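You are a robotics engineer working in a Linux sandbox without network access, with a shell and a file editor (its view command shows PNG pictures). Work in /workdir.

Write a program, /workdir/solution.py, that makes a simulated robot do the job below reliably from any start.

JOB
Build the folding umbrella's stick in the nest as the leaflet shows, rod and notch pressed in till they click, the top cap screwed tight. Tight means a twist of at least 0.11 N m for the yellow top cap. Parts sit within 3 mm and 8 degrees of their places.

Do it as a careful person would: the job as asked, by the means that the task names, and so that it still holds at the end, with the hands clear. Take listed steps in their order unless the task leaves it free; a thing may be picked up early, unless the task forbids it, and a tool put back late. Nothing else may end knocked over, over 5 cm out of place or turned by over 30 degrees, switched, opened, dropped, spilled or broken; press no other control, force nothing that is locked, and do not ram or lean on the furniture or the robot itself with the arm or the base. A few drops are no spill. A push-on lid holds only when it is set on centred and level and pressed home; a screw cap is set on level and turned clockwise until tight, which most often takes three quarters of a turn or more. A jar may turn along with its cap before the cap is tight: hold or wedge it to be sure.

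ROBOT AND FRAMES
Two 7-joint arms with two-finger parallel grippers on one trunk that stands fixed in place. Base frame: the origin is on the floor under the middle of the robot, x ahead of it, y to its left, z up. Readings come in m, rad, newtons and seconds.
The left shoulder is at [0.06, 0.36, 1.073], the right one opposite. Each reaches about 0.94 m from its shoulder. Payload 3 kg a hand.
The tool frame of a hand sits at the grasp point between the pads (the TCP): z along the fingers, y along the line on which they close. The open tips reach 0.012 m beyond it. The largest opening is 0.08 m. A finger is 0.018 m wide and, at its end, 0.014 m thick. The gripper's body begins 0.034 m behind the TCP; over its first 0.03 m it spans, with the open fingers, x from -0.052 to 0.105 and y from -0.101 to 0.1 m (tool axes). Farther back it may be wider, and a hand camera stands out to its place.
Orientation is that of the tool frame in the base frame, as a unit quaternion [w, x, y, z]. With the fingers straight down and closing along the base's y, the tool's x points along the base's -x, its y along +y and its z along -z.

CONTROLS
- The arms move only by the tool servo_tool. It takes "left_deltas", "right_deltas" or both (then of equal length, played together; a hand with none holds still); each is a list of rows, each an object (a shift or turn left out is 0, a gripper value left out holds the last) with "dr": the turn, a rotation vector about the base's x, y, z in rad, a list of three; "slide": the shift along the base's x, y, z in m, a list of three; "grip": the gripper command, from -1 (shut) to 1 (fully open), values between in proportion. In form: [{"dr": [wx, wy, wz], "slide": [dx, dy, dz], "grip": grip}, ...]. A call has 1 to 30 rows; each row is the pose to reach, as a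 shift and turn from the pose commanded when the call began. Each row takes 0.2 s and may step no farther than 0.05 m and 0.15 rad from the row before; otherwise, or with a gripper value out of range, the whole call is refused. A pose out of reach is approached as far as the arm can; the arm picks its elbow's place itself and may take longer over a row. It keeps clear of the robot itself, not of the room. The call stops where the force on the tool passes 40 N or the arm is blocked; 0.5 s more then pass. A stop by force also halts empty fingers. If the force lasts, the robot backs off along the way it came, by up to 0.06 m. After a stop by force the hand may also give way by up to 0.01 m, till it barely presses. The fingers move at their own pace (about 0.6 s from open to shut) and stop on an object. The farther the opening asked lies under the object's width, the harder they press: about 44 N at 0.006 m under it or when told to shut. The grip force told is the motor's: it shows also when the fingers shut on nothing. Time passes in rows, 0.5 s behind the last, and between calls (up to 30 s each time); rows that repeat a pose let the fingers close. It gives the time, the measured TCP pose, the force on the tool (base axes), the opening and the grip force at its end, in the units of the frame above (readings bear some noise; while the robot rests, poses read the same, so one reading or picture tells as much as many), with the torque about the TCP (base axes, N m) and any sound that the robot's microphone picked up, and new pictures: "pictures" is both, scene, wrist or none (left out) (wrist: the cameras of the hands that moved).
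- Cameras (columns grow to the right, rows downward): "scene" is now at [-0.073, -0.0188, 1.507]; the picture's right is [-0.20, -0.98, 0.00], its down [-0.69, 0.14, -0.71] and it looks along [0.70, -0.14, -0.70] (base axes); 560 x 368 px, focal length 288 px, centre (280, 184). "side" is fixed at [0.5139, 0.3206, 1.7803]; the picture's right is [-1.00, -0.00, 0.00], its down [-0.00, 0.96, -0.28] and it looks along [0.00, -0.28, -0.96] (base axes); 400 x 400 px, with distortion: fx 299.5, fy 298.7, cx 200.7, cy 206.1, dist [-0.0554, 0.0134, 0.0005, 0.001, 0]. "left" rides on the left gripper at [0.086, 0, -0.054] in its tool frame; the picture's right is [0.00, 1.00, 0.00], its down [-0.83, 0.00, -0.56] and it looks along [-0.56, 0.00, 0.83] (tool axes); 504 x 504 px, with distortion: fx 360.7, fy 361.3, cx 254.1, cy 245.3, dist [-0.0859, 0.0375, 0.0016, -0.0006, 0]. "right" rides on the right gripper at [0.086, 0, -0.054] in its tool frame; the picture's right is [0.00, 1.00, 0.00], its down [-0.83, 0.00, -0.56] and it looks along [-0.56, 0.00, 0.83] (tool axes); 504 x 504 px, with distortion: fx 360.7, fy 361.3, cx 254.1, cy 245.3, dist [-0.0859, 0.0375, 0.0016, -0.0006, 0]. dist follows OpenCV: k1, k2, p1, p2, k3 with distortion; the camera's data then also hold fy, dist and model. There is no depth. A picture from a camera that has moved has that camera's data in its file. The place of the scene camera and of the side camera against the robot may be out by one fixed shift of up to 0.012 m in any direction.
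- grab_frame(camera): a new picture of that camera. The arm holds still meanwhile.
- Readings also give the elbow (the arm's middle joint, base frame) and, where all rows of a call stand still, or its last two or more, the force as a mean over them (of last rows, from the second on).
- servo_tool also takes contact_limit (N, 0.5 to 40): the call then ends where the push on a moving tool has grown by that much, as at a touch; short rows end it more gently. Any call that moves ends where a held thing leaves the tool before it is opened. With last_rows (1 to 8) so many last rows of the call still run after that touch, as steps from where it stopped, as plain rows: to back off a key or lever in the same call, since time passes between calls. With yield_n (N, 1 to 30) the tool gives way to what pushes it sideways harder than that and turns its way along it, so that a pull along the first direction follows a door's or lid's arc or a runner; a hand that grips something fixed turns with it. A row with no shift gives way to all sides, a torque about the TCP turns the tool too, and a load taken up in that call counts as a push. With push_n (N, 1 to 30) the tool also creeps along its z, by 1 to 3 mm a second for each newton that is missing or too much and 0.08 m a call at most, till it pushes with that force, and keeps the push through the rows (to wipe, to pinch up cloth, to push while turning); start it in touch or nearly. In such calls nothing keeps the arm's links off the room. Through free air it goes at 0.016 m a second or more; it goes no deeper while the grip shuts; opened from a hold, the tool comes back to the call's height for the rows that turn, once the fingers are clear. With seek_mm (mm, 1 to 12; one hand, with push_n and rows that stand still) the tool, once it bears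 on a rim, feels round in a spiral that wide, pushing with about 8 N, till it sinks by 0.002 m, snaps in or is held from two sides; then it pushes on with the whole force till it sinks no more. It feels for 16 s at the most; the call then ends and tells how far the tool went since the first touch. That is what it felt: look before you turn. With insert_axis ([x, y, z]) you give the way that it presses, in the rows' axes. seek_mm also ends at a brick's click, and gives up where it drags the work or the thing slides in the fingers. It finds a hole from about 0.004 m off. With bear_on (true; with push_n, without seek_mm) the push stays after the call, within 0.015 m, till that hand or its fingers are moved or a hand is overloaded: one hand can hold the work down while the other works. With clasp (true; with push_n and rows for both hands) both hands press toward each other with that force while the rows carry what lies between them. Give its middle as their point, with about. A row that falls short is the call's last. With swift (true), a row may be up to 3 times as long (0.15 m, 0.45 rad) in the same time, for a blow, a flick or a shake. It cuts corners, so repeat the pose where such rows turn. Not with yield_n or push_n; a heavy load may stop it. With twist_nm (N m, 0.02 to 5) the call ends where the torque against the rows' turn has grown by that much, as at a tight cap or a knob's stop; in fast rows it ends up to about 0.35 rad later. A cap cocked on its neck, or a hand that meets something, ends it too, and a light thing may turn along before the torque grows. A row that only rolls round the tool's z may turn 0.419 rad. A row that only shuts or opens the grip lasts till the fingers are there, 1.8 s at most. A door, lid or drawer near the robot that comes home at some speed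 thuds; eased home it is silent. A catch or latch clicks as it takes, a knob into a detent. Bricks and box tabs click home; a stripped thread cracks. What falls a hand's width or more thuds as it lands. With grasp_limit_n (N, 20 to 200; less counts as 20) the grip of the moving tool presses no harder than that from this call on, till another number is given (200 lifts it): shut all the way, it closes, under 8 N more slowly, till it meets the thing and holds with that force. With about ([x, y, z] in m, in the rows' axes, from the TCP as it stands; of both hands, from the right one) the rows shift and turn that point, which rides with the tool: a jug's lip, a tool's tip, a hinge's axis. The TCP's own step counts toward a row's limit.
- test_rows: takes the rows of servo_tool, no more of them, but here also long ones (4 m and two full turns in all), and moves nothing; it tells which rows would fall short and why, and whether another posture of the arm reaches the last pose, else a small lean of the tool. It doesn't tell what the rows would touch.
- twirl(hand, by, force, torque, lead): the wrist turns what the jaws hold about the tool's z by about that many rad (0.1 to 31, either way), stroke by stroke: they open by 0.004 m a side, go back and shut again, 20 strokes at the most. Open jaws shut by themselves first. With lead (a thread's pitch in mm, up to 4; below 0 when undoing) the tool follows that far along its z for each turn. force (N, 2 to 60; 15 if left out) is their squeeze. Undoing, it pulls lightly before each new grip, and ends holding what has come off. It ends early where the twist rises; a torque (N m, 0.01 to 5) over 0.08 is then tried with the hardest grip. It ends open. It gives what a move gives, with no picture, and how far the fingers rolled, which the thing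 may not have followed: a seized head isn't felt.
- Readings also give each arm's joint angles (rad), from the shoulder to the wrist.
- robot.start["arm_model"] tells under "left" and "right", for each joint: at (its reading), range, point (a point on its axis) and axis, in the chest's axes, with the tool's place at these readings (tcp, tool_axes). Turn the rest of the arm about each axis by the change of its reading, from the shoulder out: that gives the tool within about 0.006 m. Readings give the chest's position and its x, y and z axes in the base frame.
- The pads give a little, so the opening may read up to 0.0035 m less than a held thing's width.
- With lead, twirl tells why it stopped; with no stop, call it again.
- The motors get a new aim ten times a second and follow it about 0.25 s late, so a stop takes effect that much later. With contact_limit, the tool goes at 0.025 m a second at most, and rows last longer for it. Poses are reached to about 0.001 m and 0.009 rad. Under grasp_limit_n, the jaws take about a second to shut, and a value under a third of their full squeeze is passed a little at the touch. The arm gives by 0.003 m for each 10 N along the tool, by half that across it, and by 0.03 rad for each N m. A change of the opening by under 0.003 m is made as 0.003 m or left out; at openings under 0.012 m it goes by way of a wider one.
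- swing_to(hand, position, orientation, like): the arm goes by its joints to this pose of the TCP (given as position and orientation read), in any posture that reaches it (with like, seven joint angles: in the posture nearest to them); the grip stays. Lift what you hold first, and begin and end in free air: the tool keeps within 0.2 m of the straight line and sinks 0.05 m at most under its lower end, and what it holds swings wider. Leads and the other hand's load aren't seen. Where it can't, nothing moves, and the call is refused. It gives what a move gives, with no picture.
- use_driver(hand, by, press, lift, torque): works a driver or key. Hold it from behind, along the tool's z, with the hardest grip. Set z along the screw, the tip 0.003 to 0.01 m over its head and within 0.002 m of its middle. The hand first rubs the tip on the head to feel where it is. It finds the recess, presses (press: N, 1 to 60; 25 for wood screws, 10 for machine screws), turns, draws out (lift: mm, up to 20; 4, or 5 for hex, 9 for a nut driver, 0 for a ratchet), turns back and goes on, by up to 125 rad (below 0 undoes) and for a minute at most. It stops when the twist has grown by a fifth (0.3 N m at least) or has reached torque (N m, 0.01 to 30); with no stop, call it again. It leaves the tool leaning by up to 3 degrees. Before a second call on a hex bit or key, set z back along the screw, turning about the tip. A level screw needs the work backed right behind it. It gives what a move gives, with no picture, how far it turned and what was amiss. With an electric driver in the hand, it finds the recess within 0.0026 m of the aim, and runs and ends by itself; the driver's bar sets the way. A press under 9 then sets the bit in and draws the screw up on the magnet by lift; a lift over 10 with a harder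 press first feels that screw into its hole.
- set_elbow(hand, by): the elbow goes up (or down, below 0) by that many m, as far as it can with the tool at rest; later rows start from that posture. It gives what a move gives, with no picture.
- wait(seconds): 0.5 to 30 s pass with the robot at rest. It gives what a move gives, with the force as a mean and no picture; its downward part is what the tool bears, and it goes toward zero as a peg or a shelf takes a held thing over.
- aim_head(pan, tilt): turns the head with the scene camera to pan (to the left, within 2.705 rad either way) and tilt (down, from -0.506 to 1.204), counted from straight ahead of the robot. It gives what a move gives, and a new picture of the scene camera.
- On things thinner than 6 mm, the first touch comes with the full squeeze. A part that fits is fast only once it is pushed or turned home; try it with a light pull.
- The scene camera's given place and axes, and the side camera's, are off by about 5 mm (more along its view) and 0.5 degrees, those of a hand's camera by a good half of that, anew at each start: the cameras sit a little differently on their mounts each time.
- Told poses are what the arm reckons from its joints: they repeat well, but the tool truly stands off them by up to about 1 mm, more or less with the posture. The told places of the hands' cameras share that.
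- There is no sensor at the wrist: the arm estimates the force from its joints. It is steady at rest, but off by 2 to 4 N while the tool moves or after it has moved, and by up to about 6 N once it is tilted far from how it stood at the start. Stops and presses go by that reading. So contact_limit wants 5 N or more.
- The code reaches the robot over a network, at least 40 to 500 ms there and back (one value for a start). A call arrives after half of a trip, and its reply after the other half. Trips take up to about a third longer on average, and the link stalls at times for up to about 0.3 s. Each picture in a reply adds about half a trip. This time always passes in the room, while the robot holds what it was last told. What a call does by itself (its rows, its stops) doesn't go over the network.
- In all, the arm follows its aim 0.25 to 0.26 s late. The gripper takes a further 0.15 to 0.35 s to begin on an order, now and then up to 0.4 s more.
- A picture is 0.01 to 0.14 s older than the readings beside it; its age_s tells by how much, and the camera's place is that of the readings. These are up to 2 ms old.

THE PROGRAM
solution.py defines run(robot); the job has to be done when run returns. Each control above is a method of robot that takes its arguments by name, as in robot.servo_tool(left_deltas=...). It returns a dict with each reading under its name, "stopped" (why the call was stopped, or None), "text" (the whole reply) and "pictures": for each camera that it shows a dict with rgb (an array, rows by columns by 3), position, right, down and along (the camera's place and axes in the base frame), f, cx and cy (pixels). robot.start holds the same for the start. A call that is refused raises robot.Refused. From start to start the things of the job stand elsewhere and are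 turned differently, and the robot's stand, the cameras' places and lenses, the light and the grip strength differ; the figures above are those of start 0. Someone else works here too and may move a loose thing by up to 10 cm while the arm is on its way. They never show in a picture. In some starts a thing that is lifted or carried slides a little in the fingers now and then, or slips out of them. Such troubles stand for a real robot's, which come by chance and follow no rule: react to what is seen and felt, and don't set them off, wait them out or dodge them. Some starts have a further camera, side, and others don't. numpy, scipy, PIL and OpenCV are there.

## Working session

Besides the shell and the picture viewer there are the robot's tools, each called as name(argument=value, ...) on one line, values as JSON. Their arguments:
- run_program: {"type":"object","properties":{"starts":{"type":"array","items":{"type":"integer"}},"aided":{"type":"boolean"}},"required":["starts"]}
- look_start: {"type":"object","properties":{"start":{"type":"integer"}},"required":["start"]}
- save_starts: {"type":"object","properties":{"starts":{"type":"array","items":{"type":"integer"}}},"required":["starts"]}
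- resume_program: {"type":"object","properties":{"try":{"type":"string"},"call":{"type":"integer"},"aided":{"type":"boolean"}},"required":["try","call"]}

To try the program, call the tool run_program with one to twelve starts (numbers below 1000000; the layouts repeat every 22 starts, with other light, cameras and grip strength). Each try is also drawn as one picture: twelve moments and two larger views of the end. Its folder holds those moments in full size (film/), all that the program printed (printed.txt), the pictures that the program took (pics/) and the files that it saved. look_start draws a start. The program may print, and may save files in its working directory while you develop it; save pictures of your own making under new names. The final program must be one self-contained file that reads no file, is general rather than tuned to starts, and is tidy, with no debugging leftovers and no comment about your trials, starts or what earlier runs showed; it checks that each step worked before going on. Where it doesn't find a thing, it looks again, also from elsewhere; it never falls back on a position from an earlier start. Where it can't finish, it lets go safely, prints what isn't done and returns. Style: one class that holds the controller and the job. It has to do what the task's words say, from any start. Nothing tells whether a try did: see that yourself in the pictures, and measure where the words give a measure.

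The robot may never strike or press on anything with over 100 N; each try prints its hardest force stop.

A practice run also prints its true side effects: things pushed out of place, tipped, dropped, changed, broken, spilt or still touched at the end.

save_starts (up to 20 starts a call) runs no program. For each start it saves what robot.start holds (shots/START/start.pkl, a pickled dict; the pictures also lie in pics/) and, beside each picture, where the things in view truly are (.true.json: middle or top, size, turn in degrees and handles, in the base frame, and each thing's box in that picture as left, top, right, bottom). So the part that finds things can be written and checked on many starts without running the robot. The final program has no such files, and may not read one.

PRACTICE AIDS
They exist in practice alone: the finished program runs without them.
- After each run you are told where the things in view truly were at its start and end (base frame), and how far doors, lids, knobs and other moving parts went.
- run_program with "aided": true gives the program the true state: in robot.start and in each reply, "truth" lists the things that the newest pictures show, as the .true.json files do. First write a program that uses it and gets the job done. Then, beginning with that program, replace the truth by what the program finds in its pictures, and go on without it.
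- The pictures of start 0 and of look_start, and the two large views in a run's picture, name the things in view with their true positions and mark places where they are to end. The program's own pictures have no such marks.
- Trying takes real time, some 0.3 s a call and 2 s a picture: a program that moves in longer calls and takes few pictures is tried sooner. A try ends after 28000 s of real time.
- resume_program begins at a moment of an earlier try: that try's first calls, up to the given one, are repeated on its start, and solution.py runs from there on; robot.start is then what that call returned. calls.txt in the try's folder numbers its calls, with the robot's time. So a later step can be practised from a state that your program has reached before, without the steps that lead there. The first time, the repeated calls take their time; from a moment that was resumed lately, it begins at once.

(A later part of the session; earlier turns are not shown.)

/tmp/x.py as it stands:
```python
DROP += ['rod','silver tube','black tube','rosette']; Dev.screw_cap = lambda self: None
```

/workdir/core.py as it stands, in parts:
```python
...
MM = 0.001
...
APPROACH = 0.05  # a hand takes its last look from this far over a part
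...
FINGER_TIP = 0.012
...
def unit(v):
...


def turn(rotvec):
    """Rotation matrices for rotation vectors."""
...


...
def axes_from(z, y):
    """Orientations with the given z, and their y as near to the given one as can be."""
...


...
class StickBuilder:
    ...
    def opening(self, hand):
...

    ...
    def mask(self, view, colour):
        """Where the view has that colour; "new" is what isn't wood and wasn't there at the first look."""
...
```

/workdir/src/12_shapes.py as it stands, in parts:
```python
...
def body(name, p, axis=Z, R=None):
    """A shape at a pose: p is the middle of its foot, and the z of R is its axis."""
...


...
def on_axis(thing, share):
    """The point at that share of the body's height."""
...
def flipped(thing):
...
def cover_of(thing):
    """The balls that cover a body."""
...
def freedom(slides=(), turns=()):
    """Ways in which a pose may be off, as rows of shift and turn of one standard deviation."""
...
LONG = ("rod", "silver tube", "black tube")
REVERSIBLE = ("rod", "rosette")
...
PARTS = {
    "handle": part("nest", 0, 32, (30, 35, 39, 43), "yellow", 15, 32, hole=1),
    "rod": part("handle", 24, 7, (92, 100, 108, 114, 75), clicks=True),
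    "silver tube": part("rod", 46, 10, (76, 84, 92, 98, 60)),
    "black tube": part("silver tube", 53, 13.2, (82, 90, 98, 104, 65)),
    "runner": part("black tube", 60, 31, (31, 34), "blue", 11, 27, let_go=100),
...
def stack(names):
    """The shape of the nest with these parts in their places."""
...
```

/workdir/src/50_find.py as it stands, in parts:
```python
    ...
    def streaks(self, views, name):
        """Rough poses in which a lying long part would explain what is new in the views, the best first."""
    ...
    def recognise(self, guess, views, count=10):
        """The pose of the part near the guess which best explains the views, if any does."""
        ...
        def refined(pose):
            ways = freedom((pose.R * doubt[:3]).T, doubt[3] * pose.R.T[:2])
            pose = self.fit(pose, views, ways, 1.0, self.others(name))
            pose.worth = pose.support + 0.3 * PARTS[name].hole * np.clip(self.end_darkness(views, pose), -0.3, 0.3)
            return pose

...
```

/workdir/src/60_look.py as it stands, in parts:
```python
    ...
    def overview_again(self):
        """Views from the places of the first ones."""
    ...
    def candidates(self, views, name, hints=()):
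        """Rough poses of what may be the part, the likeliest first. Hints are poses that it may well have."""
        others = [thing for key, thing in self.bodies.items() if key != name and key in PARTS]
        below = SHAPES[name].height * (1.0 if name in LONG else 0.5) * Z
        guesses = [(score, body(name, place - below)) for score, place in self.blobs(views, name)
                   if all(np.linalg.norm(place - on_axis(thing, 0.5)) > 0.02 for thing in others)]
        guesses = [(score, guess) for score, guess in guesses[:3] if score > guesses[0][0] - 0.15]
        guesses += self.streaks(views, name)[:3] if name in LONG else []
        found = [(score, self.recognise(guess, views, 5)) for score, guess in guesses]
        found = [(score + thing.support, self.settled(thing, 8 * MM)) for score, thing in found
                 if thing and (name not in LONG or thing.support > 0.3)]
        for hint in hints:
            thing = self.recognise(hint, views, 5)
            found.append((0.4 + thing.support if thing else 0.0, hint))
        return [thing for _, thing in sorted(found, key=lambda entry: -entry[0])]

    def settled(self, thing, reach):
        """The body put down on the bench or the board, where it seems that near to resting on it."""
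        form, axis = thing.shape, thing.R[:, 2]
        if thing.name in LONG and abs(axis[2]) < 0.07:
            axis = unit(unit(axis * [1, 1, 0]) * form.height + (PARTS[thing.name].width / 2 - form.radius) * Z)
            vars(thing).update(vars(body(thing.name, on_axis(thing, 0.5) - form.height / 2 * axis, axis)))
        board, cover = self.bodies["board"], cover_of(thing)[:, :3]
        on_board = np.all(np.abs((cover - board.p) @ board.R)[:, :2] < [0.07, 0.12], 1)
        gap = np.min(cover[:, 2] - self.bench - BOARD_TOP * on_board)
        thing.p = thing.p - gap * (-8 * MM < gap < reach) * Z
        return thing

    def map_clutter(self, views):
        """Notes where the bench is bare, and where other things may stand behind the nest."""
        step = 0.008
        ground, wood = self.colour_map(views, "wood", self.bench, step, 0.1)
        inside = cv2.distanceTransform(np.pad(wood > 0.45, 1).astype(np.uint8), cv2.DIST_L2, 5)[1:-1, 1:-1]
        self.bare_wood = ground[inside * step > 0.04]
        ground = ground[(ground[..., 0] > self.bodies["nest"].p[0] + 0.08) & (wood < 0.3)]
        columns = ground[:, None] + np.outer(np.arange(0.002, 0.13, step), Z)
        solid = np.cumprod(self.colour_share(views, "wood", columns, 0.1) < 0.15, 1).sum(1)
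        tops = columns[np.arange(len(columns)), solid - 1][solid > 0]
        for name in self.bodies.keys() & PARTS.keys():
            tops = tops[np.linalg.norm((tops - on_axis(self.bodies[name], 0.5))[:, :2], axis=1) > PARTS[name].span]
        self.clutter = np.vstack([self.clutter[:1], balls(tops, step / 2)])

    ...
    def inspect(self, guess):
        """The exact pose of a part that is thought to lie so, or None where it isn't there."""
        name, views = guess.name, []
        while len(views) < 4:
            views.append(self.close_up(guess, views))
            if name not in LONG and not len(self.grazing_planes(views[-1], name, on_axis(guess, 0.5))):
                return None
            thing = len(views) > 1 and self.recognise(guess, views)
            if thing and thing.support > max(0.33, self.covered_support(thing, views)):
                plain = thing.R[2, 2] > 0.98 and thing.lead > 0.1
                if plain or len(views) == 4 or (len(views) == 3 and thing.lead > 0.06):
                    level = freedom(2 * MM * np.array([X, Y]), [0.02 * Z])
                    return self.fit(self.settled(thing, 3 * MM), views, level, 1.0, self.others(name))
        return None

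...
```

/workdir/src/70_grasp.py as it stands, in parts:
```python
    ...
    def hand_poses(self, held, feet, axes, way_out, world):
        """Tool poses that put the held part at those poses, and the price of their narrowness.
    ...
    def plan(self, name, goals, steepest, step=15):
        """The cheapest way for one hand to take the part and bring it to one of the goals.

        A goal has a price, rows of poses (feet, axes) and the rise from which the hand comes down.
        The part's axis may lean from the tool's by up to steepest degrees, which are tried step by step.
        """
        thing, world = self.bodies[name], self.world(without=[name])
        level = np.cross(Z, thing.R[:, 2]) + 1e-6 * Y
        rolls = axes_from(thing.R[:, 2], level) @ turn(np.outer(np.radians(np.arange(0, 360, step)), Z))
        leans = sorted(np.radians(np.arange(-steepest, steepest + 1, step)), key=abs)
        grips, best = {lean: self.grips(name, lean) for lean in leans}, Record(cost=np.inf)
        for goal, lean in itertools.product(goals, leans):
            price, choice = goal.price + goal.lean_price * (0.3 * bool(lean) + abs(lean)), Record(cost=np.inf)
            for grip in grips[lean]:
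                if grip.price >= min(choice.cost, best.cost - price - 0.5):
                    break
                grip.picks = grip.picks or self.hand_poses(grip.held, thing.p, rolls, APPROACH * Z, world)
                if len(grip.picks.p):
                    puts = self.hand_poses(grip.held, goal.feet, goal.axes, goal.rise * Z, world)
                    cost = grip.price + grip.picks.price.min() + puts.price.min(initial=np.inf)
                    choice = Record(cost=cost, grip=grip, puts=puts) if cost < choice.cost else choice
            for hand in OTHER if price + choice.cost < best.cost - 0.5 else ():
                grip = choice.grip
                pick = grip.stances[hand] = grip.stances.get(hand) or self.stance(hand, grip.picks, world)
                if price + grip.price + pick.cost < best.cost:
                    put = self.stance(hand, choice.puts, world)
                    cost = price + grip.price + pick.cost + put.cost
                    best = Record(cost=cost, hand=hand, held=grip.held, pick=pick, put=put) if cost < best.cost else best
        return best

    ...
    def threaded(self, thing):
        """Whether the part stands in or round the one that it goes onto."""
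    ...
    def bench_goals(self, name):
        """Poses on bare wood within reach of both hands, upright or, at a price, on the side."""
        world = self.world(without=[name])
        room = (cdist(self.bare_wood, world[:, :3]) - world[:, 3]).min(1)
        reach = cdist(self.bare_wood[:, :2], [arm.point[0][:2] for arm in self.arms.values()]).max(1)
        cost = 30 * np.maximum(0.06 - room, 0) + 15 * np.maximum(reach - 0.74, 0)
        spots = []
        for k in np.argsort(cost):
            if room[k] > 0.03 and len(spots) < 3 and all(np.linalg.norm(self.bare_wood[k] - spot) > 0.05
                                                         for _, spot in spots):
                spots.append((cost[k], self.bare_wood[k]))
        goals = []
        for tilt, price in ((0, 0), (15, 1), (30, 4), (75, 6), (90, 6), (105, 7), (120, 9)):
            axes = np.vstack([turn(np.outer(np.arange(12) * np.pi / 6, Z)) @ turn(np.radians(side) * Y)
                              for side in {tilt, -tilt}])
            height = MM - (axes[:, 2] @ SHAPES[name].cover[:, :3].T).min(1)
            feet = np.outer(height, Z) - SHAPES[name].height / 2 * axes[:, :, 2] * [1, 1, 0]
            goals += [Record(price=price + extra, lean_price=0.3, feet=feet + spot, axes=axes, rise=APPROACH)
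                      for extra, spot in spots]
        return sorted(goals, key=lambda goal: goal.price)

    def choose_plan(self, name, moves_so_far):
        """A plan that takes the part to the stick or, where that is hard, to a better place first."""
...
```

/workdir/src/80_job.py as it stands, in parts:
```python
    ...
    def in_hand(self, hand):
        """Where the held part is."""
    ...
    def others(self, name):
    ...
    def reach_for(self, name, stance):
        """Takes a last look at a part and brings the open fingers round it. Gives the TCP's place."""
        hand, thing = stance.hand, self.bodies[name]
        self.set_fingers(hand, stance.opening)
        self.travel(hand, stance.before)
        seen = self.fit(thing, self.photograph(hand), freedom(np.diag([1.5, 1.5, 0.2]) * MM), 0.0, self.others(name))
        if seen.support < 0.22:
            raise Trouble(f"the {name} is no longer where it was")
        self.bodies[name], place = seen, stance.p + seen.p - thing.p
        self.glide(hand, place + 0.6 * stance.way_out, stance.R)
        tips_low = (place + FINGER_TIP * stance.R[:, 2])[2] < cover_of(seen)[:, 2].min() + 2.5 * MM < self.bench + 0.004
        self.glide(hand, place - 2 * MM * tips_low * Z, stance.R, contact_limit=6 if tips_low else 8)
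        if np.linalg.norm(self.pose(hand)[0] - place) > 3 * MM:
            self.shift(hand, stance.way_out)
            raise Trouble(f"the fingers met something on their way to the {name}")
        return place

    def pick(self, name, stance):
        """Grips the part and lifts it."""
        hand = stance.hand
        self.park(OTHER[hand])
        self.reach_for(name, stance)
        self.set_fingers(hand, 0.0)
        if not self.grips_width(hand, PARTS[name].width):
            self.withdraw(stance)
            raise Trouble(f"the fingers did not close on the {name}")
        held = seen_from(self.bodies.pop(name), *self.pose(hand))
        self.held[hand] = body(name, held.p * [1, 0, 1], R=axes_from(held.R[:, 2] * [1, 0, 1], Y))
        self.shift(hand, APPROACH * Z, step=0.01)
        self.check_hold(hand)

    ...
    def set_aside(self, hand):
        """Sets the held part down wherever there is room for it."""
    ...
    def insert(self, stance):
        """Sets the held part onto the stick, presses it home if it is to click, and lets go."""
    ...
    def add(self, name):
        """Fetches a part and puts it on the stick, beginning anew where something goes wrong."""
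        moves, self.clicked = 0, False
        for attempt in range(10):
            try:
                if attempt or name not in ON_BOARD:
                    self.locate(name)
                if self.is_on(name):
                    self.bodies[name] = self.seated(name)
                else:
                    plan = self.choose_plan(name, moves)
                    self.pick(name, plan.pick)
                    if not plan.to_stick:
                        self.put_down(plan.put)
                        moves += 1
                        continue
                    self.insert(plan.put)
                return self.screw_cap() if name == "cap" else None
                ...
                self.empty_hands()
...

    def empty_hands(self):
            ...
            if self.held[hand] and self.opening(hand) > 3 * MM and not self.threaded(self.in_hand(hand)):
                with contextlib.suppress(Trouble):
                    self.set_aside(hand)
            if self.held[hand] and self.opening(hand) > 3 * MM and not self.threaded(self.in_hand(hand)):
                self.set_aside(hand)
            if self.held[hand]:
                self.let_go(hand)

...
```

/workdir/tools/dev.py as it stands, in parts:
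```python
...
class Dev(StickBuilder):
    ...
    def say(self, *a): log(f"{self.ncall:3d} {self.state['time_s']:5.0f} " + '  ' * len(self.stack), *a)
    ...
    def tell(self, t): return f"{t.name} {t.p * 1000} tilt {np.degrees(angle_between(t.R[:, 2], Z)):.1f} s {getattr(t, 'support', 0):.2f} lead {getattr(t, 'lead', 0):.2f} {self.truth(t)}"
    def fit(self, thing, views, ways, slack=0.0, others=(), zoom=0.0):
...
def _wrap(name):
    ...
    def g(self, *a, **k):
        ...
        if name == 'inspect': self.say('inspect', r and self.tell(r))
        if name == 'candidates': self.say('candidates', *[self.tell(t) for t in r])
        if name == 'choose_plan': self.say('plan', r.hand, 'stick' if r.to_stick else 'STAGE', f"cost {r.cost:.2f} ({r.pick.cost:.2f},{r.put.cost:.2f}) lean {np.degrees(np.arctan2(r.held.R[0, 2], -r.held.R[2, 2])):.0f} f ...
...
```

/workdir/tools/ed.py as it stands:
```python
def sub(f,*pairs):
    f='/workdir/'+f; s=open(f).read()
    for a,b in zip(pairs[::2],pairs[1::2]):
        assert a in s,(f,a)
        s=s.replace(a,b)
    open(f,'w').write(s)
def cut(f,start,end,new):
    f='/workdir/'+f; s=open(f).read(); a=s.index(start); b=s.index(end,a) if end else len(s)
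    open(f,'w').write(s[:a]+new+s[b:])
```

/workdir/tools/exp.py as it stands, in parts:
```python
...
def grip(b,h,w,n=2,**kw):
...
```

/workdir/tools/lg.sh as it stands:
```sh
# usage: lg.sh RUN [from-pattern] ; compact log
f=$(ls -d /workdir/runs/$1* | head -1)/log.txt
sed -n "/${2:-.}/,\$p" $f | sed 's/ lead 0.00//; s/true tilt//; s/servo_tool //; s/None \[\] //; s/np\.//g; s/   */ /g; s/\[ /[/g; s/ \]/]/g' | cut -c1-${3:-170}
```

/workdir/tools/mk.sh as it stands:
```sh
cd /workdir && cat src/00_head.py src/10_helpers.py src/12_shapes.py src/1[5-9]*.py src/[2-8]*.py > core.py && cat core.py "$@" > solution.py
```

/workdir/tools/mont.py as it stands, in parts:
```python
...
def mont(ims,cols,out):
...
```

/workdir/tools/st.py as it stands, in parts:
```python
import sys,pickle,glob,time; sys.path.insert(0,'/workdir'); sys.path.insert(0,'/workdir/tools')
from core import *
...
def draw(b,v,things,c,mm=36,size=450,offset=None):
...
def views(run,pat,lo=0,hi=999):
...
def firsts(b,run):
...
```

View /workdir/v/a.png

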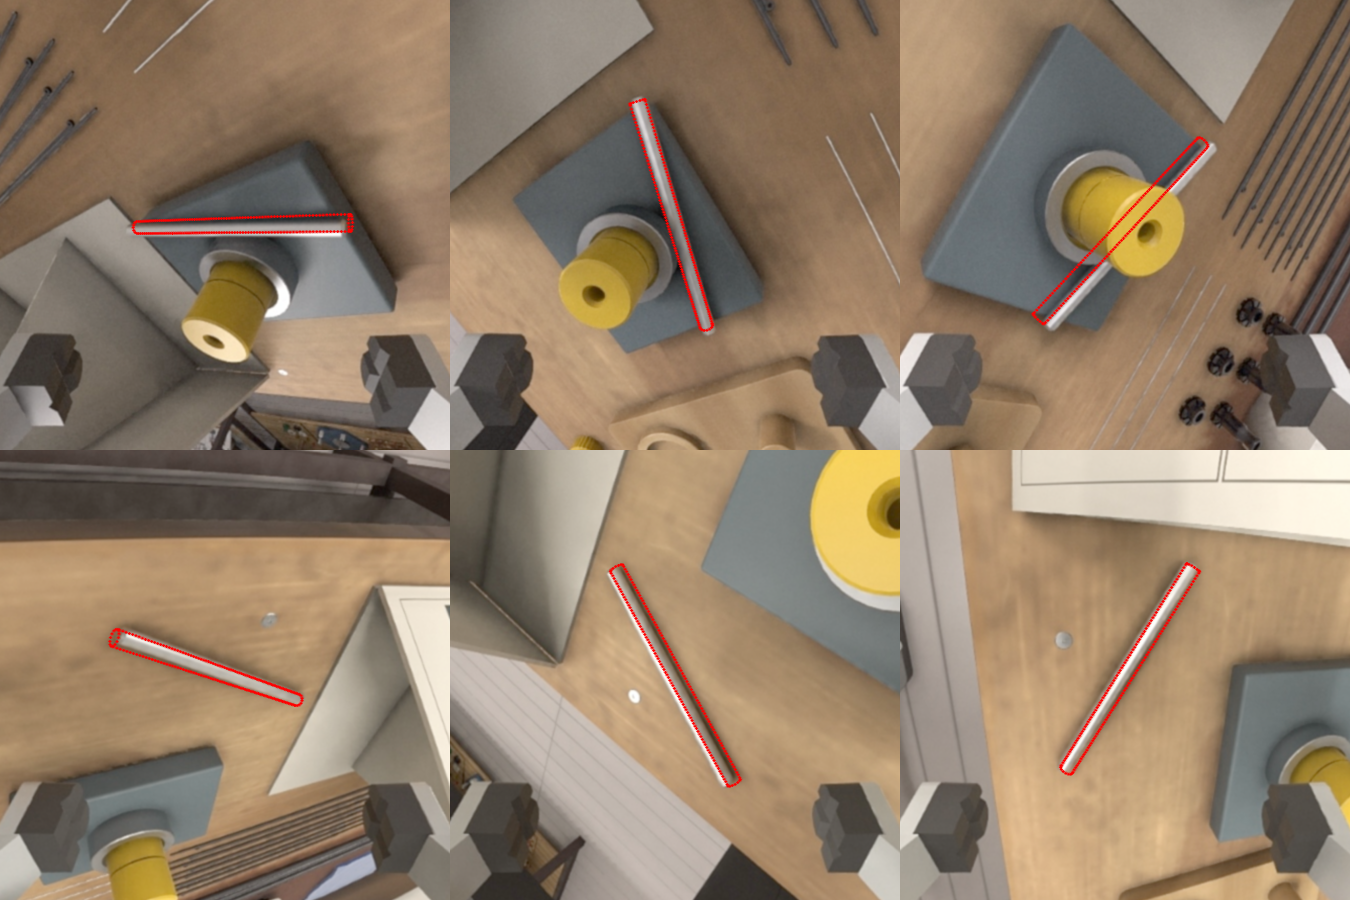

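```bash
cd /workdir && cat > /tmp/e.py <<'E'
import sys; sys.path.insert(0,'/workdir/tools')
from ed import *
cut('src/60_look.py','    def settled(self','    def map_clutter(','''    def settled(self, thing, reach):
        """The body put down on the bench, the board or the nest, where it seems that near to resting there."""
        form, axis = thing.shape, thing.R[:, 2]
        if thing.name in LONG and abs(axis[2]) < 0.07:
            axis = unit(unit(axis * [1, 1, 0]) * form.height + (PARTS[thing.name].width / 2 - form.radius) * Z)
            vars(thing).update(vars(body(thing.name, on_axis(thing, 0.5) - form.height / 2 * axis, axis)))
        cover, ground = cover_of(thing)[:, :3], self.bench
        for plate, half in (self.bodies["board"], (0.07, 0.12)), (self.bodies["nest"], (0.04, 0.05)):
            ground = np.where(np.all(np.abs((cover - plate.p) @ plate.R)[:, :2] < half, 1), plate.p[2], ground)
        gap = np.min(cover[:, 2] - ground)
        thing.p = thing.p - gap * (-8 * MM < gap < reach) * Z
        return thing

''')
sub('src/60_look.py','''        guesses += self.streaks(views, name)[:3] if name in LONG else []
''','''        if name in LONG:
            guesses += [(score, self.settled(guess, 10 * MM)) for score, guess in self.streaks(views, name)[:3]]
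''','''                    level = freedom(2 * MM * np.array([X, Y]), [0.02 * Z])
                    return self.fit(self.settled(thing, 3 * MM), views, level, 1.0, self.others(name))
''','''                    return self.settled(thing, 3 * MM)
''')
sub('src/50_find.py','''            pose = self.fit(pose, views, ways, 1.0, self.others(name))
''','''            if name in LONG and abs(guess.R[2, 2]) < 0.025:
                ways *= [1, 1, 0, 0, 0, 1]  # it lies flat, and is not to be taken for its shadow
            pose = self.fit(pose, views, ways, 1.0, self.others(name))
''')
sub('src/70_grasp.py','''        level = np.cross(Z, thing.R[:, 2]) + 1e-6 * Y
        rolls = axes_from(thing.R[:, 2], level) @ turn(np.outer(np.radians(np.arange(0, 360, step)), Z))
''','''        either = [thing, flipped(thing)] if name in REVERSIBLE else [thing]
        rolls = turn(np.outer(np.radians(np.arange(0, 360, step)), Z))
        axes = np.vstack([axes_from(one.R[:, 2], np.cross(Z, one.R[:, 2]) + 1e-6 * Y) @ rolls for one in either])
        feet = np.repeat([one.p for one in either], len(rolls), 0)
''','self.hand_poses(grip.held, thing.p, rolls, APPROACH * Z, world)','self.hand_poses(grip.held, feet, axes, APPROACH * Z, world)',
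'''        for tilt, price in ((0, 0), (15, 1), (30, 4), (75, 6), (90, 6), (105, 7), (120, 9)):
''','''        squat = (0, 0), (15, 1), (30, 4), (75, 6), (90, 6), (105, 7), (120, 9)
        for tilt, price in ((90, 2), (80, 4), (100, 4), (0, 4)) if name in LONG else squat:
''')
sub('src/12_shapes.py','(92, 100, 108, 114, 75)','(92, 100, 108, 114, 75, 60)','(76, 84, 92, 98, 60)','(76, 84, 92, 98, 60, 44, 28, 18)','(82, 90, 98, 104, 65)','(82, 90, 98, 104, 65, 48, 31, 18)')
sub('src/80_job.py','''    def pick(self, name, stance):
        """Grips the part and lifts it."""
        hand = stance.hand
''','''    def pick(self, name, plan):
        """Grips the part and lifts it."""
        hand, stance = plan.hand, plan.pick
''','''        self.held[hand] = body(name, held.p * [1, 0, 1]''','''        held = held if held.R[:, 2] @ plan.held.R[:, 2] > 0 else flipped(held)
        self.held[hand] = body(name, held.p * [1, 0, 1]''','self.pick(name, plan.pick)','self.pick(name, plan)',
'''                with contextlib.suppress(Trouble):
                    self.set_aside(hand)
            if self.held[hand] and self.opening(hand) > 3 * MM and not self.threaded(self.in_hand(hand)):
                self.set_aside(hand)
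''','''                with contextlib.suppress(Trouble):
                    self.set_aside(hand)
            if self.held[hand] and self.opening(hand) > 3 * MM and not self.threaded(self.in_hand(hand)):
                self.set_aside(hand)
''')
E
python3 /tmp/e.py && sh tools/mk.sh tools/dev.py /tmp/x.py && cat > /tmp/a.py <<'E'
import sys; sys.path.insert(0,'/workdir/tools')
from st import *
for run,a,c,d in (('023_start13',70,87,100),('023_start16',68,85,97),('023_start16',131,148,161),('022_start13',174,195,208)):
    b,v=views(run,'shot_*overview_again.pkl',a,c); firsts(b,run); T=b.T['thin inner rod']['centre']
    g=b.candidates(v,'rod')[0]; _,v=views(run,'shot_*inspect.pkl',c,d)
    t=b.settled(b.recognise(g,v),3*MM); print(run,(on_axis(g,.5)-T)*1000,(on_axis(t,.5)-T)*1000,t.R[:,2],round(t.support,2))
    b.bodies['rod']=t; t0=time.time()
    try:
        r=b.choose_plan('rod',0); print('   ',r.hand,r.to_stick,np.array([r.cost,r.pick.cost,r.put.cost]),r.held.p,r.held.R[:,2],r.pick.R[:,2],r.put.p,r.put.R[:,2],round(time.time()-t0))
    except Trouble as e: print(e,time.time()-t0)
E
python3 /tmp/a.py
```

```text
023_start13 [-0.202 -5.392  1.431] [-0.183 -2.083  1.431] [-0.286 -0.958  0.   ] 0.44
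    left True [3.231 0.377 0.203] [-0.108  0.     0.01 ] [ 1.  0. -0.] [-0.  0. -1.] [0.664 0.224 0.871] [ 0.707  0.707 -0.   ] 5
023_start16 [ 1.605  0.335 -0.263] [ 1.065  1.241 -0.263] [ 0.516 -0.857  0.   ] 0.45
    left True [3.344 0.324 0.219] [-0.114  0.     0.01 ] [ 1.  0. -0.] [ 0.  0. -1.] [0.664 0.124 0.875] [ 0.707  0.707 -0.   ] 4
023_start16 [ 3.392 -2.376 -1.263] [ 2.228 -1.163 -1.263] [0.513 0.859 0.   ] 0.61
    left True [2.985 0.262 0.222] [-0.1   0.    0.01] [ 1.  0. -0.] [-0.  0. -1.] [0.664 0.124 0.861] [ 0.707  0.707 -0.   ] 1
022_start13 [-1.418 -4.504  0.644] [-0.894 -1.165  0.644] [ 0.998 -0.07   0.   ] 0.44
    right True [2.939 0.306 0.283] [0.092 0.    0.01 ] [-1.  0. -0.] [ 0. -0. -1.] [0.668 0.22  0.855] [ 0.259  0.966 -0.   ] 1
```

```bash
cd /workdir && cat > /tmp/e.py <<'E'
import sys; sys.path.insert(0,'/workdir/tools')
from ed import *
sub('src/80_job.py','tips_low = (place + FINGER_TIP * stance.R[:, 2])[2] < cover_of(seen)[:, 2].min() + 2.5 * MM < self.bench + 0.004',
'tips_low = abs((place + FINGER_TIP * stance.R[:, 2])[2] - cover_of(seen)[:, 2].min()) < 2.5 * MM')
sub('tools/dev.py',"if name == 'candidates': self.say('candidates', *[self.tell(t) for t in r])","if name == 'candidates' and r and (self.stack[-1:] == ['learn_bench'] or a[1] == next(n for n in PARTS if n not in self.done)): self.say('candidates', *[self.tell(t) for t in r])")
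E
python3 /tmp/e.py && sh tools/mk.sh tools/dev.py /tmp/x.py
```

```text
(no output)
```

run_program(starts=[13,16], aided=true)

```text
start 13: the program ran to its end; ended at 1058 s after 517 calls; force stops 0; side effects: none; picture: runs/024_start13/film.png
truly, at the start (base frame, m): yellow handle middle [0.636, 0.141, 0.743], turned -4.0 degrees; silver tube middle [0.68, 0.03, 0.784], turned -90.0 degrees; black tube middle [0.68, -0.03, 0.787], turned -90.0 degrees; blue runner middle [0.606, -0.14, 0.738], turned -155.0 degrees; white rosette middle [0.602, -0.03, 0.744], turned -90.0 degrees; thin inner rod middle [0.68, 0.09, 0.792], turned -90.0 degrees; grey notch middle [0.746, -0.117, 0.735], turned 53.0 degrees; yellow top cap middle [0.524, 0.1, 0.728], turned 95.0 degrees; handle nest middle [0.67, 0.23, 0.736], turned -90.0 degrees; stick leaflet middle [0.638, 0.521, 0.853], turned -90.0 degrees; stick parts board middle [0.64, 0.0, 0.737], turned -90.0 degrees; stretcher middle [0.778, 0.389, 0.721], turned to 0.0 degrees (shut 0.0, open 165.0); stretcher middle [0.796, 0.385, 0.721], turned to 0.0 degrees (shut 0.0, open 165.0); stretcher middle [0.812, 0.381, 0.721], turned to 0.0 degrees (shut 0.0, open 165.0); single notch middle [0.855, 0.22, 0.726], turned -90.0 degrees; stretcher middle [0.83, 0.389, 0.721], turned to 0.0 degrees (shut 0.0, open 165.0)
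truly, at the end (base frame, m): yellow handle middle [0.67, 0.23, 0.761], turned 96.0 degrees; silver tube middle [0.671, 0.231, 0.836], turned 73.0 degrees; black tube middle [0.671, 0.231, 0.846], turned -35.0 degrees; blue runner middle [0.671, 0.231, 0.816], turned -86.0 degrees; white rosette middle [0.671, 0.231, 0.911], turned -80.0 degrees; thin inner rod middle [0.67, 0.23, 0.822], turned 106.0 degrees; grey notch middle [0.671, 0.231, 0.906], turned 69.0 degrees; yellow top cap middle [0.671, 0.231, 0.925], turned -130.0 degrees; stick leaflet middle [0.638, 0.521, 0.853], turned -90.0 degrees
truly, parts that move: stretcher turns from 0 (shut) to 165 (open) degrees: 0 at the start, 0 to 0 on the way, 0 at the end; stretcher turns from 0 (shut) to 165 (open) degrees: 0 at the start, 0 to 0 on the way, 0 at the end; stretcher turns from 0 (shut) to 165 (open) degrees: 0 at the start, 0 to 0 on the way, 0 at the end; stretcher turns from 0 (shut) to 165 (open) degrees: 0 at the start, 0 to 0 on the way, 0 at the end; handle of the blue end nippers turns from 0 (shut) to 15 (open) degrees: 15 at the start, 15 to 15 on the way, 15 at the end; stretcher turns from 0 (shut) to 165 (open) degrees: 0 at the start, 0 to 0 on the way, 0 at the end; stretcher turns from 0 (shut) to 165 (open) degrees: 0 at the start, 0 to 0 on the way, 0 at the end; spare end of the long tie wire turns from -130 (shut) to 130 (open) degrees: 0 at the start, 0 to 0 on the way, 0 at the end
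Trying again: the handle is no longer in the left hand.
Trying again: the rod is no longer in the left hand.
Trying again: the silver tube is no longer in the left hand.
Trying again: the black tube is no longer in the left hand.
Trying again: the rosette is no longer in the left hand.
The stick is built and its cap is tight.

start 16: the program ran to its end; ended at 1938 s after 859 calls; force stops 0; side effects: none; picture: runs/024_start16/film.png
truly, at the start (base frame, m): yellow handle middle [0.757, -0.062, 0.743], turned -71.0 degrees; silver tube middle [0.695, -0.051, 0.784], turned -82.0 degrees; black tube middle [0.704, -0.111, 0.787], turned -82.0 degrees; blue runner middle [0.66, -0.225, 0.738], turned -10.0 degrees; white rosette middle [0.627, -0.122, 0.744], turned -82.0 degrees; thin inner rod middle [0.686, 0.008, 0.792], turned -82.0 degrees; grey notch middle [0.519, -0.223, 0.735], turned 172.0 degrees; yellow top cap middle [0.548, -0.074, 0.728], turned -87.0 degrees; handle nest middle [0.67, 0.13, 0.736], turned -90.0 degrees; stick parts board middle [0.66, -0.087, 0.737], turned -82.0 degrees; stretcher middle [0.778, 0.289, 0.721], turned to 0.0 degrees (shut 0.0, open 165.0); stick leaflet middle [0.631, 0.459, 0.853], turned -94.0 degrees; stretcher middle [0.796, 0.285, 0.721], turned to 0.0 degrees (shut 0.0, open 165.0); stretcher middle [0.812, 0.281, 0.721], turned to 0.0 degrees (shut 0.0, open 165.0); single notch middle [0.855, 0.12, 0.726], turned -90.0 degrees; single notch middle [0.855, 0.075, 0.726], turned -75.0 degrees
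truly, at the end (base frame, m): yellow handle middle [0.67, 0.13, 0.761], turned 177.0 degrees; silver tube middle [0.671, 0.131, 0.836], turned -74.0 degrees; black tube middle [0.671, 0.13, 0.846], turned -110.0 degrees; blue runner middle [0.67, 0.131, 0.816], turned -18.0 degrees; white rosette middle [0.67, 0.13, 0.911], turned -143.0 degrees; grey notch middle [0.671, 0.13, 0.906], turned 178.0 degrees; yellow top cap middle [0.671, 0.13, 0.925], turned -97.0 degrees; stick leaflet middle [0.631, 0.459, 0.853], turned -94.0 degrees
truly, parts that move: stretcher turns from 0 (shut) to 165 (open) degrees: 0 at the start, 0 to 0 on the way, 0 at the end; stretcher turns from 0 (shut) to 165 (open) degrees: 0 at the start, 0 to 0 on the way, 0 at the end; stretcher turns from 0 (shut) to 165 (open) degrees: 0 at the start, 0 to 0 on the way, 0 at the end; handle of the blue end nippers turns from 0 (shut) to 15 (open) degrees: 15 at the start, 15 to 15 on the way, 15 at the end; stretcher turns from 0 (shut) to 165 (open) degrees: 0 at the start, 0 to 0 on the way, 0 at the end; stretcher turns from 0 (shut) to 165 (open) degrees: 0 at the start, 0 to 0 on the way, 0 at the end; stretcher turns from 0 (shut) to 165 (open) degrees: 0 at the start, 0 to 0 on the way, 0 at the end; desk fan vanes turns from 0 (shut) to 180 (open) degrees: 0 at the start, 0 to 0 on the way, 0 at the end
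Trying again: the rod is no longer in the left hand.
Trying again: the silver tube is no longer in the left hand.
Trying again: the silver tube was not found.
Trying again: the silver tube was not found.
Trying again: the silver tube was not found.
Trying again: the silver tube was not found.
Trying again: the silver tube was not found.
Trying again: the black tube is no longer in the right hand.
Trying again: the rosette is no longer in the left hand.
The stick is built and its cap is tight.
```

```bash
cd /workdir && for r in 024_start13 024_start16; do sh tools/lg.sh $r '=====' 230 | grep -E '=====|DROP|TROUBLE|candidates|inspect|plan|lower|press|heard|left the' | sed 's/stopped in row.*got//' | cut -c1-190; done | head -120
```

```text
 18 29 ===== add handle real 29s
 28 58 inspect handle [635.98 141.2 721.19] tilt 0.3 s 0.66 lead 0.20 err [0.03 0.11 1.19] 0
 28 58 plan left stick cost 0.45 (0.28,0.17) lean 0 foot [0. 0. 33.5] to [671.6 230.59 772.63] tilt 0 1s
 37 76 . left stopped in row 6 (left hand): the held thing left the tool; the commanded pose is now the measured one [] [635.9 141.3 804.9] F [-1.2 0.2 -0.1] open 0.0
 37 76 TROUBLE the handle is no longer in the left hand
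 56 107 candidates handle [636.16 142.02 721.3] tilt 0.7 s 0.64 lead 0.20 err [0.14 0.28 1.3] 0 handle [671.6 230.59 739.13] tilt 0.0 s 0.00 err [35.6 88.59 19.13] true tilt 0
 66 133 inspect handle [635.61 142.54 721.14] tilt 0.0 s 0.66 lead 0.20 err [-0.4 0.54 1.14] 0
 66 133 plan left stick cost 0.31 (0.14,0.17) lean 0 foot [0. 0. 33.5] to [671.6 230.59 772.63] tilt 0 1s
 89 199 lower True [670.42 230.06 739.32] F [-1.9 0.8 -0.1] err [0.41 0.06 1.32] 1
 92 203 ===== add rod real 158s
 92 203 plan left stick cost 0.28 (0.14,0.13) lean 0 foot [0. 0. 95.5] to [670.52 230.18 858.63] tilt 0 1s
107 230 DROPPED rod
126 262 candidates rod [703.57 173.22 724.63] tilt 90.0 s 0.40 lead 1.00 err [0.51 -0.25 1.63] 90 rod [678.73 26.72 733.22] tilt 1.6 s 0.37 lead 1.00 err [-59.4 -96.09 70.2] true tilt 90 rod
139 297 inspect rod [771.84 74.7 724.63] tilt 90.0 s 0.48 lead 1.00 err [0.53 -0.08 1.63] 90
139 297 plan left STAGE cost 4.53 (1.22,0.13) lean -90 foot [100. 0. 9.5] to [588. 184. 735.13] tilt 90 4s
164 358 inspect rod [607.07 181.09 724.63] tilt 90.0 s 0.57 lead 1.00 err [-0.93 -2.63 1.63] 90
164 358 plan right stick cost 2.93 (0.29,0.28) lean -90 foot [92. 0. 9.5] to [668.06 221.01 855.13] tilt 0 1s
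186 404 lower True [671.17 231.61 767.02] F [-0.8 -2.7 0.5] err [-0.14 0.81 4.01] 0
189 408 . right None ['heard: snap'] [669.2 223.9 857.8] F [-3.1 -4.5 17.2] open 5.7
190 410 press True [672. 233.11 765.91] F [-0.7 -1.9 1.7] err [0.55 1.79 3.9] 1
193 414 ===== add silver tube real 292s
193 414 plan left stick cost 0.64 (0.16,0.47) lean 0 foot [0. 0. 79.5] to [670.6 229.78 864.63] tilt 0 1s
209 444 DROPPED silver tube
228 475 candidates silver tube [673.15 144.42 739.83] tilt 90.9 s 0.50 lead 0.01 err [-0.04 -0.3 1.98] 90 silver tube [670.6 229.78 785.13] tilt 0.0 s 0.00 err [12.6 134.78 100.13] true tilt
248 528 inspect silver tube [675.11 143.54 739.83] tilt 90.9 s 0.42 lead 0.04 err [2.09 -1.24 1.98] 90
248 528 plan left stick cost 3.37 (0.44,0.55) lean 90 foot [-84. 0. 8.] to [664.94 224.12 869.13] tilt 0 7s
273 584 lower True [668.84 230.48 785.02] F [-0.4 -0.4 3.2] err [-2.33 -0.45 1.02] 1
276 588 ===== add black tube real 416s
276 588 plan left stick cost 0.61 (0.18,0.44) lean 0 foot [0. 0. 85.5] to [669.9 230.21 877.63] tilt 0 1s
292 616 DROPPED black tube
311 646 candidates black tube [677.78 49.87 733.17] tilt 0.3 s 0.56 lead 0.21 err [0.63 0.08 1.17] 0 black tube [669.9 230.21 792.13] tilt 0.0 s 0.00 err [-7.1 180.21 60.13] true tilt 0 blac
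320 674 inspect black tube [677.41 49.85 733.15] tilt 0.2 s 0.57 lead 0.11 err [0.25 -0.21 1.15] 0
320 674 plan left stick cost 0.59 (0.15,0.44) lean 0 foot [0. 0. 85.5] to [669.9 230.21 877.63] tilt 0 1s
340 716 lower True [670.9 229.24 792.35] F [-1.9 -0.1 -0.3] err [-0.7 -0.5 1.35] 1
343 720 ===== add runner real 509s
350 733 inspect runner [606.22 -138.68 721.16] tilt 0.2 s 0.58 lead 0.34 err [0.17 1.36 1.16] 0
350 733 plan left stick cost 0.31 (0.20,0.11) lean 0 foot [0. 0. 34.5] to [670.49 229.75 873.63] tilt 0 1s
375 792 lower True [670.3 229.79 839.4] F [-1.6 -0.2 -0.5] err [0.24 -0.16 1.4] 1
378 796 ===== add notch real 565s
388 817 inspect notch [745.9 -115.96 721.23] tilt 0.6 s 0.46 lead 0.19 err [0.04 1.12 1.23] 0
388 817 plan right stick cost 1.24 (0.21,0.20) lean -30 foot [7. 0. 15.62] to [669.24 229.02 909.16] tilt 0 1s
409 858 lower True [670.29 231.04 893.45] F [-0.4 -0.7 3.7] err [-0.68 0.03 1.45] 2
412 862 . right None ['heard: snap'] [670.1 230.8 909.2] F [-1.3 -2.6 16.9] open 29.6
413 864 press True [670.79 231.41 892.45] F [-0.5 -2. 6.3] err [-1.18 0.43 1.45] 0
416 868 ===== add rosette real 611s
416 868 plan left stick cost 0.34 (0.16,0.18) lean 0 foot [0. 0. 5.5] to [670.32 230.78 915.63] tilt 0 1s
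432 900 DROPPED rosette
451 931 candidates rosette [643.41 105.04 733.44] tilt 1.2 s 0.79 lead 1.00 err [0.41 0.08 1.44] 0 rosette [670.32 230.78 910.13] tilt 0.0 s 0.00 err [27.32 125.78 178.13] true tilt 0 rosett
459 948 inspect rosette [642.63 105.2 733.23] tilt 0.3 s 0.62 lead 1.00 err [-0.38 0.2 1.23] 0
459 948 plan left stick cost 0.83 (0.26,0.11) lean 0 foot [0. 0. 13.] to [670.32 230.78 923.13] tilt 0 1s
479 988 lower True [671.83 229.99 910.49] F [-1.5 -0.2 3.2] err [-0.15 -1. 1.49] 0
482 992 ===== add cap real 687s
490 1008 inspect cap [523.01 98.34 721.42] tilt 1.3 s 0.59 lead 0.30 err [-0.94 -1.47 1.81] 0
490 1008 plan left stick cost 0.33 (0.22,0.11) lean 0 foot [0. 0. 13.] to [670.66 230.51 931.13] tilt 0 1s
510 1046 lower True [669.35 230.12 917.67] F [-2.2 0.1 1.6] err [-2.57 -0.83 1.07] 0
 18 34 ===== add handle real 29s
 24 56 inspect handle [757.28 -62.34 719.5] tilt 0.6 s 0.67 lead 0.21 err [0.25 -0.09 -0.5] 0
 24 56 plan right stick cost 1.74 (1.43,0.31) lean 0 foot [0. 0. 33.5] to [671.05 130.17 770.84] tilt 0 5s
 46 107 lower True [670.4 130.55 738.66] F [0.1 0. 5.4] err [0.46 -0.39 0.66] 0
 49 112 ===== add rod real 85s
 49 112 plan left stick cost 0.30 (0.17,0.13) lean 0 foot [0. 0. 95.5] to [670.26 130.36 856.84] tilt 0 1s
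 64 144 . left None ['heard: thud'] [680.2 54.6 912.8] F [0.6 1.5 0.3] open 27.4
 65 146 DROPPED rod
 84 181 candidates rod [800.18 90.52 722.84] tilt 90.0 s 0.44 lead 1.00 err [0.59 0.69 -1.16] 90 rod [693.07 -51.44 716.69] tilt 1.1 s 0.58 lead 1.00 err [-47.81 -124.75 52.68] true tilt 90 
 98 221 inspect rod [799.86 91.14 722.84] tilt 90.0 s 0.55 lead 1.00 err [0.25 1.35 -1.16] 90
 98 221 plan left stick cost 2.89 (0.32,0.22) lean 90 foot [-92. 0. 9.5] to [663.54 123.65 853.34] tilt 0 1s
119 264 lower True [670.68 131.2 763.16] F [-4.1 -4.9 1.5] err [0.67 0.02 0.16] 0
121 267 . left None ['heard: snap'] [665.2 123.9 854.6] F [-5. -3.2 13.9] open 5.8
122 269 press True [670.62 131.02 762.04] F [-4.2 -3. -1.] err [0.65 0.95 -0.96] 1
125 273 ===== add silver tube real 189s
125 273 plan left stick cost 0.67 (0.19,0.48) lean 0 foot [0. 0. 79.5] to [669.79 129.67 862.84] tilt 0 1s
141 305 DROPPED silver tube
160 342 candidates silver tube [688.68 121.3 728.61] tilt 79.6 s 0.32 lead 0.01 err [5.13 -16.28 -22.97] 44 silver tube [669.79 129.67 783.34] tilt 0.0 s 0.00 err [-6.21 42.67 74.34] true ti
181 403 inspect None
194 432 inspect None
213 476 inspect None
213 476 TROUBLE the silver tube was not found
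234 518 candidates silver tube [680.45 44.35 732.31] tilt 75.0 s 0.46 err [7.12 7.5 -15.21] 44 silver tube [669.79 129.67 783.34] tilt 0.0 s 0.00 lead 0.00 err [-6.21 42.67 74.34] true tilt 
251 569 inspect None
267 601 inspect None
282 631 inspect None
301 674 inspect None
301 674 TROUBLE the silver tube was not found
322 714 candidates silver tube [679.69 43.7 732.57] tilt 90.9 s 0.45 err [9.16 8.4 -29.28] 44 silver tube [669.79 129.67 783.34] tilt 0.0 s 0.00 lead 0.00 err [-6.21 42.67 74.34] true tilt 4
340 770 inspect None
357 804 inspect None
376 848 inspect None
376 848 TROUBLE the silver tube was not found
397 887 candidates silver tube [689.55 144.21 744.15] tilt 90.9 s 0.45 lead 0.01 err [7.32 5.59 -17.7] 44 silver tube [669.79 129.67 783.34] tilt 0.0 s 0.00 err [-6.21 42.67 74.34] true tilt
414 936 inspect None
430 967 inspect None
448 1009 inspect None
448 1009 TROUBLE the silver tube was not found
469 1050 candidates silver tube [690.99 146.42 728.48] tilt 90.9 s 0.44 lead 0.01 err [9.55 7.71 -33.37] 44 silver tube [669.79 129.67 783.34] tilt 0.0 s 0.00 err [-6.21 42.67 74.34] true ti
487 1106 inspect None
499 1132 inspect None
516 1173 inspect None
516 1173 TROUBLE the silver tube was not found
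537 1214 candidates silver tube [682.75 50.21 724.08] tilt 45.3 s 0.56 lead 0.01 err [1.22 -0.25 -0.33] 44 silver tube [669.79 129.67 783.34] tilt 0.0 s 0.00 err [-6.21 42.67 74.34] true til
549 1251 inspect silver tube [681.14 50.65 723.99] tilt 44.2 s 0.66 lead 0.14 err [-0.22 -0.51 0.29] 44
549 1251 plan right stick cost 2.98 (0.21,0.57) lean -75 foot [57.96 0. 19.03] to [670.66 126.4 844.25] tilt 0 11s
575 1320 lower True [669.65 129.93 784.39] F [-1.7 -1.2 5.7] err [0.63 -0.12 0.39] 0
578 1324 ===== add black tube real 811s
578 1324 plan right stick cost 1.20 (0.14,0.50) lean -15 foot [21.22 0. 82.71] to [668.79 129.15 875.72] tilt 0 2s
594 1357 DROPPED black tube
616 1400 candidates black tube [688.09 -23.2 731.35] tilt 0.1 s 0.62 lead 0.20 err [1.02 -0.22 -0.65] 0 black tube [669.43 129.79 790.34] tilt 0.0 s 0.00 err [-17.57 152.79 58.34] true tilt 
620 1418 inspect black tube [687.37 -23.02 731.37] tilt 0.2 s 0.59 lead 0.13 err [0.34 -0.19 -0.63] 0
620 1418 plan left stick cost 0.63 (0.18,0.45) lean 0 foot [0. 0. 85.5] to [669.43 129.79 875.84] tilt 0 1s
640 1464 lower True [670.5 130.13 790.84] F [-1.8 1.2 4.6] err [1.09 -0.37 -0.16] 0
643 1469 ===== add runner real 900s
651 1485 inspect runner [660.06 -225.38 719.4] tilt 0.3 s 0.62 lead 0.38 err [-0.03 -0.43 -0.6] 0
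651 1485 plan right stick cost 0.62 (0.13,0.49) lean 0 foot [0. 0. 34.5] to [670.22 130.12 871.84] tilt 0 1s
669 1527 lower True [670.42 129.1 836.97] F [2.2 1.4 2.1] err [-0.4 0.23 0.97] 0
672 1532 ===== add notch real 940s
685 1562 inspect notch [519.12 -222.87 719.39] tilt 0.3 s 0.47 lead 0.18 err [0.04 0.12 -0.61] 0
685 1562 plan left stick cost 0.33 (0.21,0.13) lean 0 foot [0. 0. 17.5] to [670.36 129.7 907.84] tilt 0 1s
709 1615 lower True [671.1 129.47 892.06] F [-1. 1. -0.4] err [0.14 -0.53 0.06] 1
711 1618 . left None ['heard: snap'] [671.7 128.8 906.8] F [-2. 1.9 11.1] open 29.6
712 1620 press True [671.04 129.26 890.96] F [-0.6 1.8 -0.3] err [1.04 -0.73 -0.04] 1
715 1624 ===== add rosette real 1002s
```

```bash
cd /workdir && cat > /tmp/a.py <<'E'
import sys; sys.path.insert(0,'/workdir/tools')
from st import *
b,v=views('024_start16','shot_*overview_again.pkl',142,160); firsts(b,'024_start16')
c=np.array(b.T['silver tube']['centre']); ims=[]; im2=[]
for x in v[:4]:
    ims.append(draw(b,x,[],c,mm=90,size=380))
    y=Record(**vars(x)); y.rgb=x.rgb.copy(); m=b.mask(x,'new'); y.rgb[m>0]=(255,0,255); y.rgb[np.isnan(m)]*=.3
    im2.append(draw(b,y,[],c,mm=90,size=380))
mont(ims+im2,4,'/workdir/v/a.png')
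E
python3 /tmp/a.py
```

```text
(no output)
```

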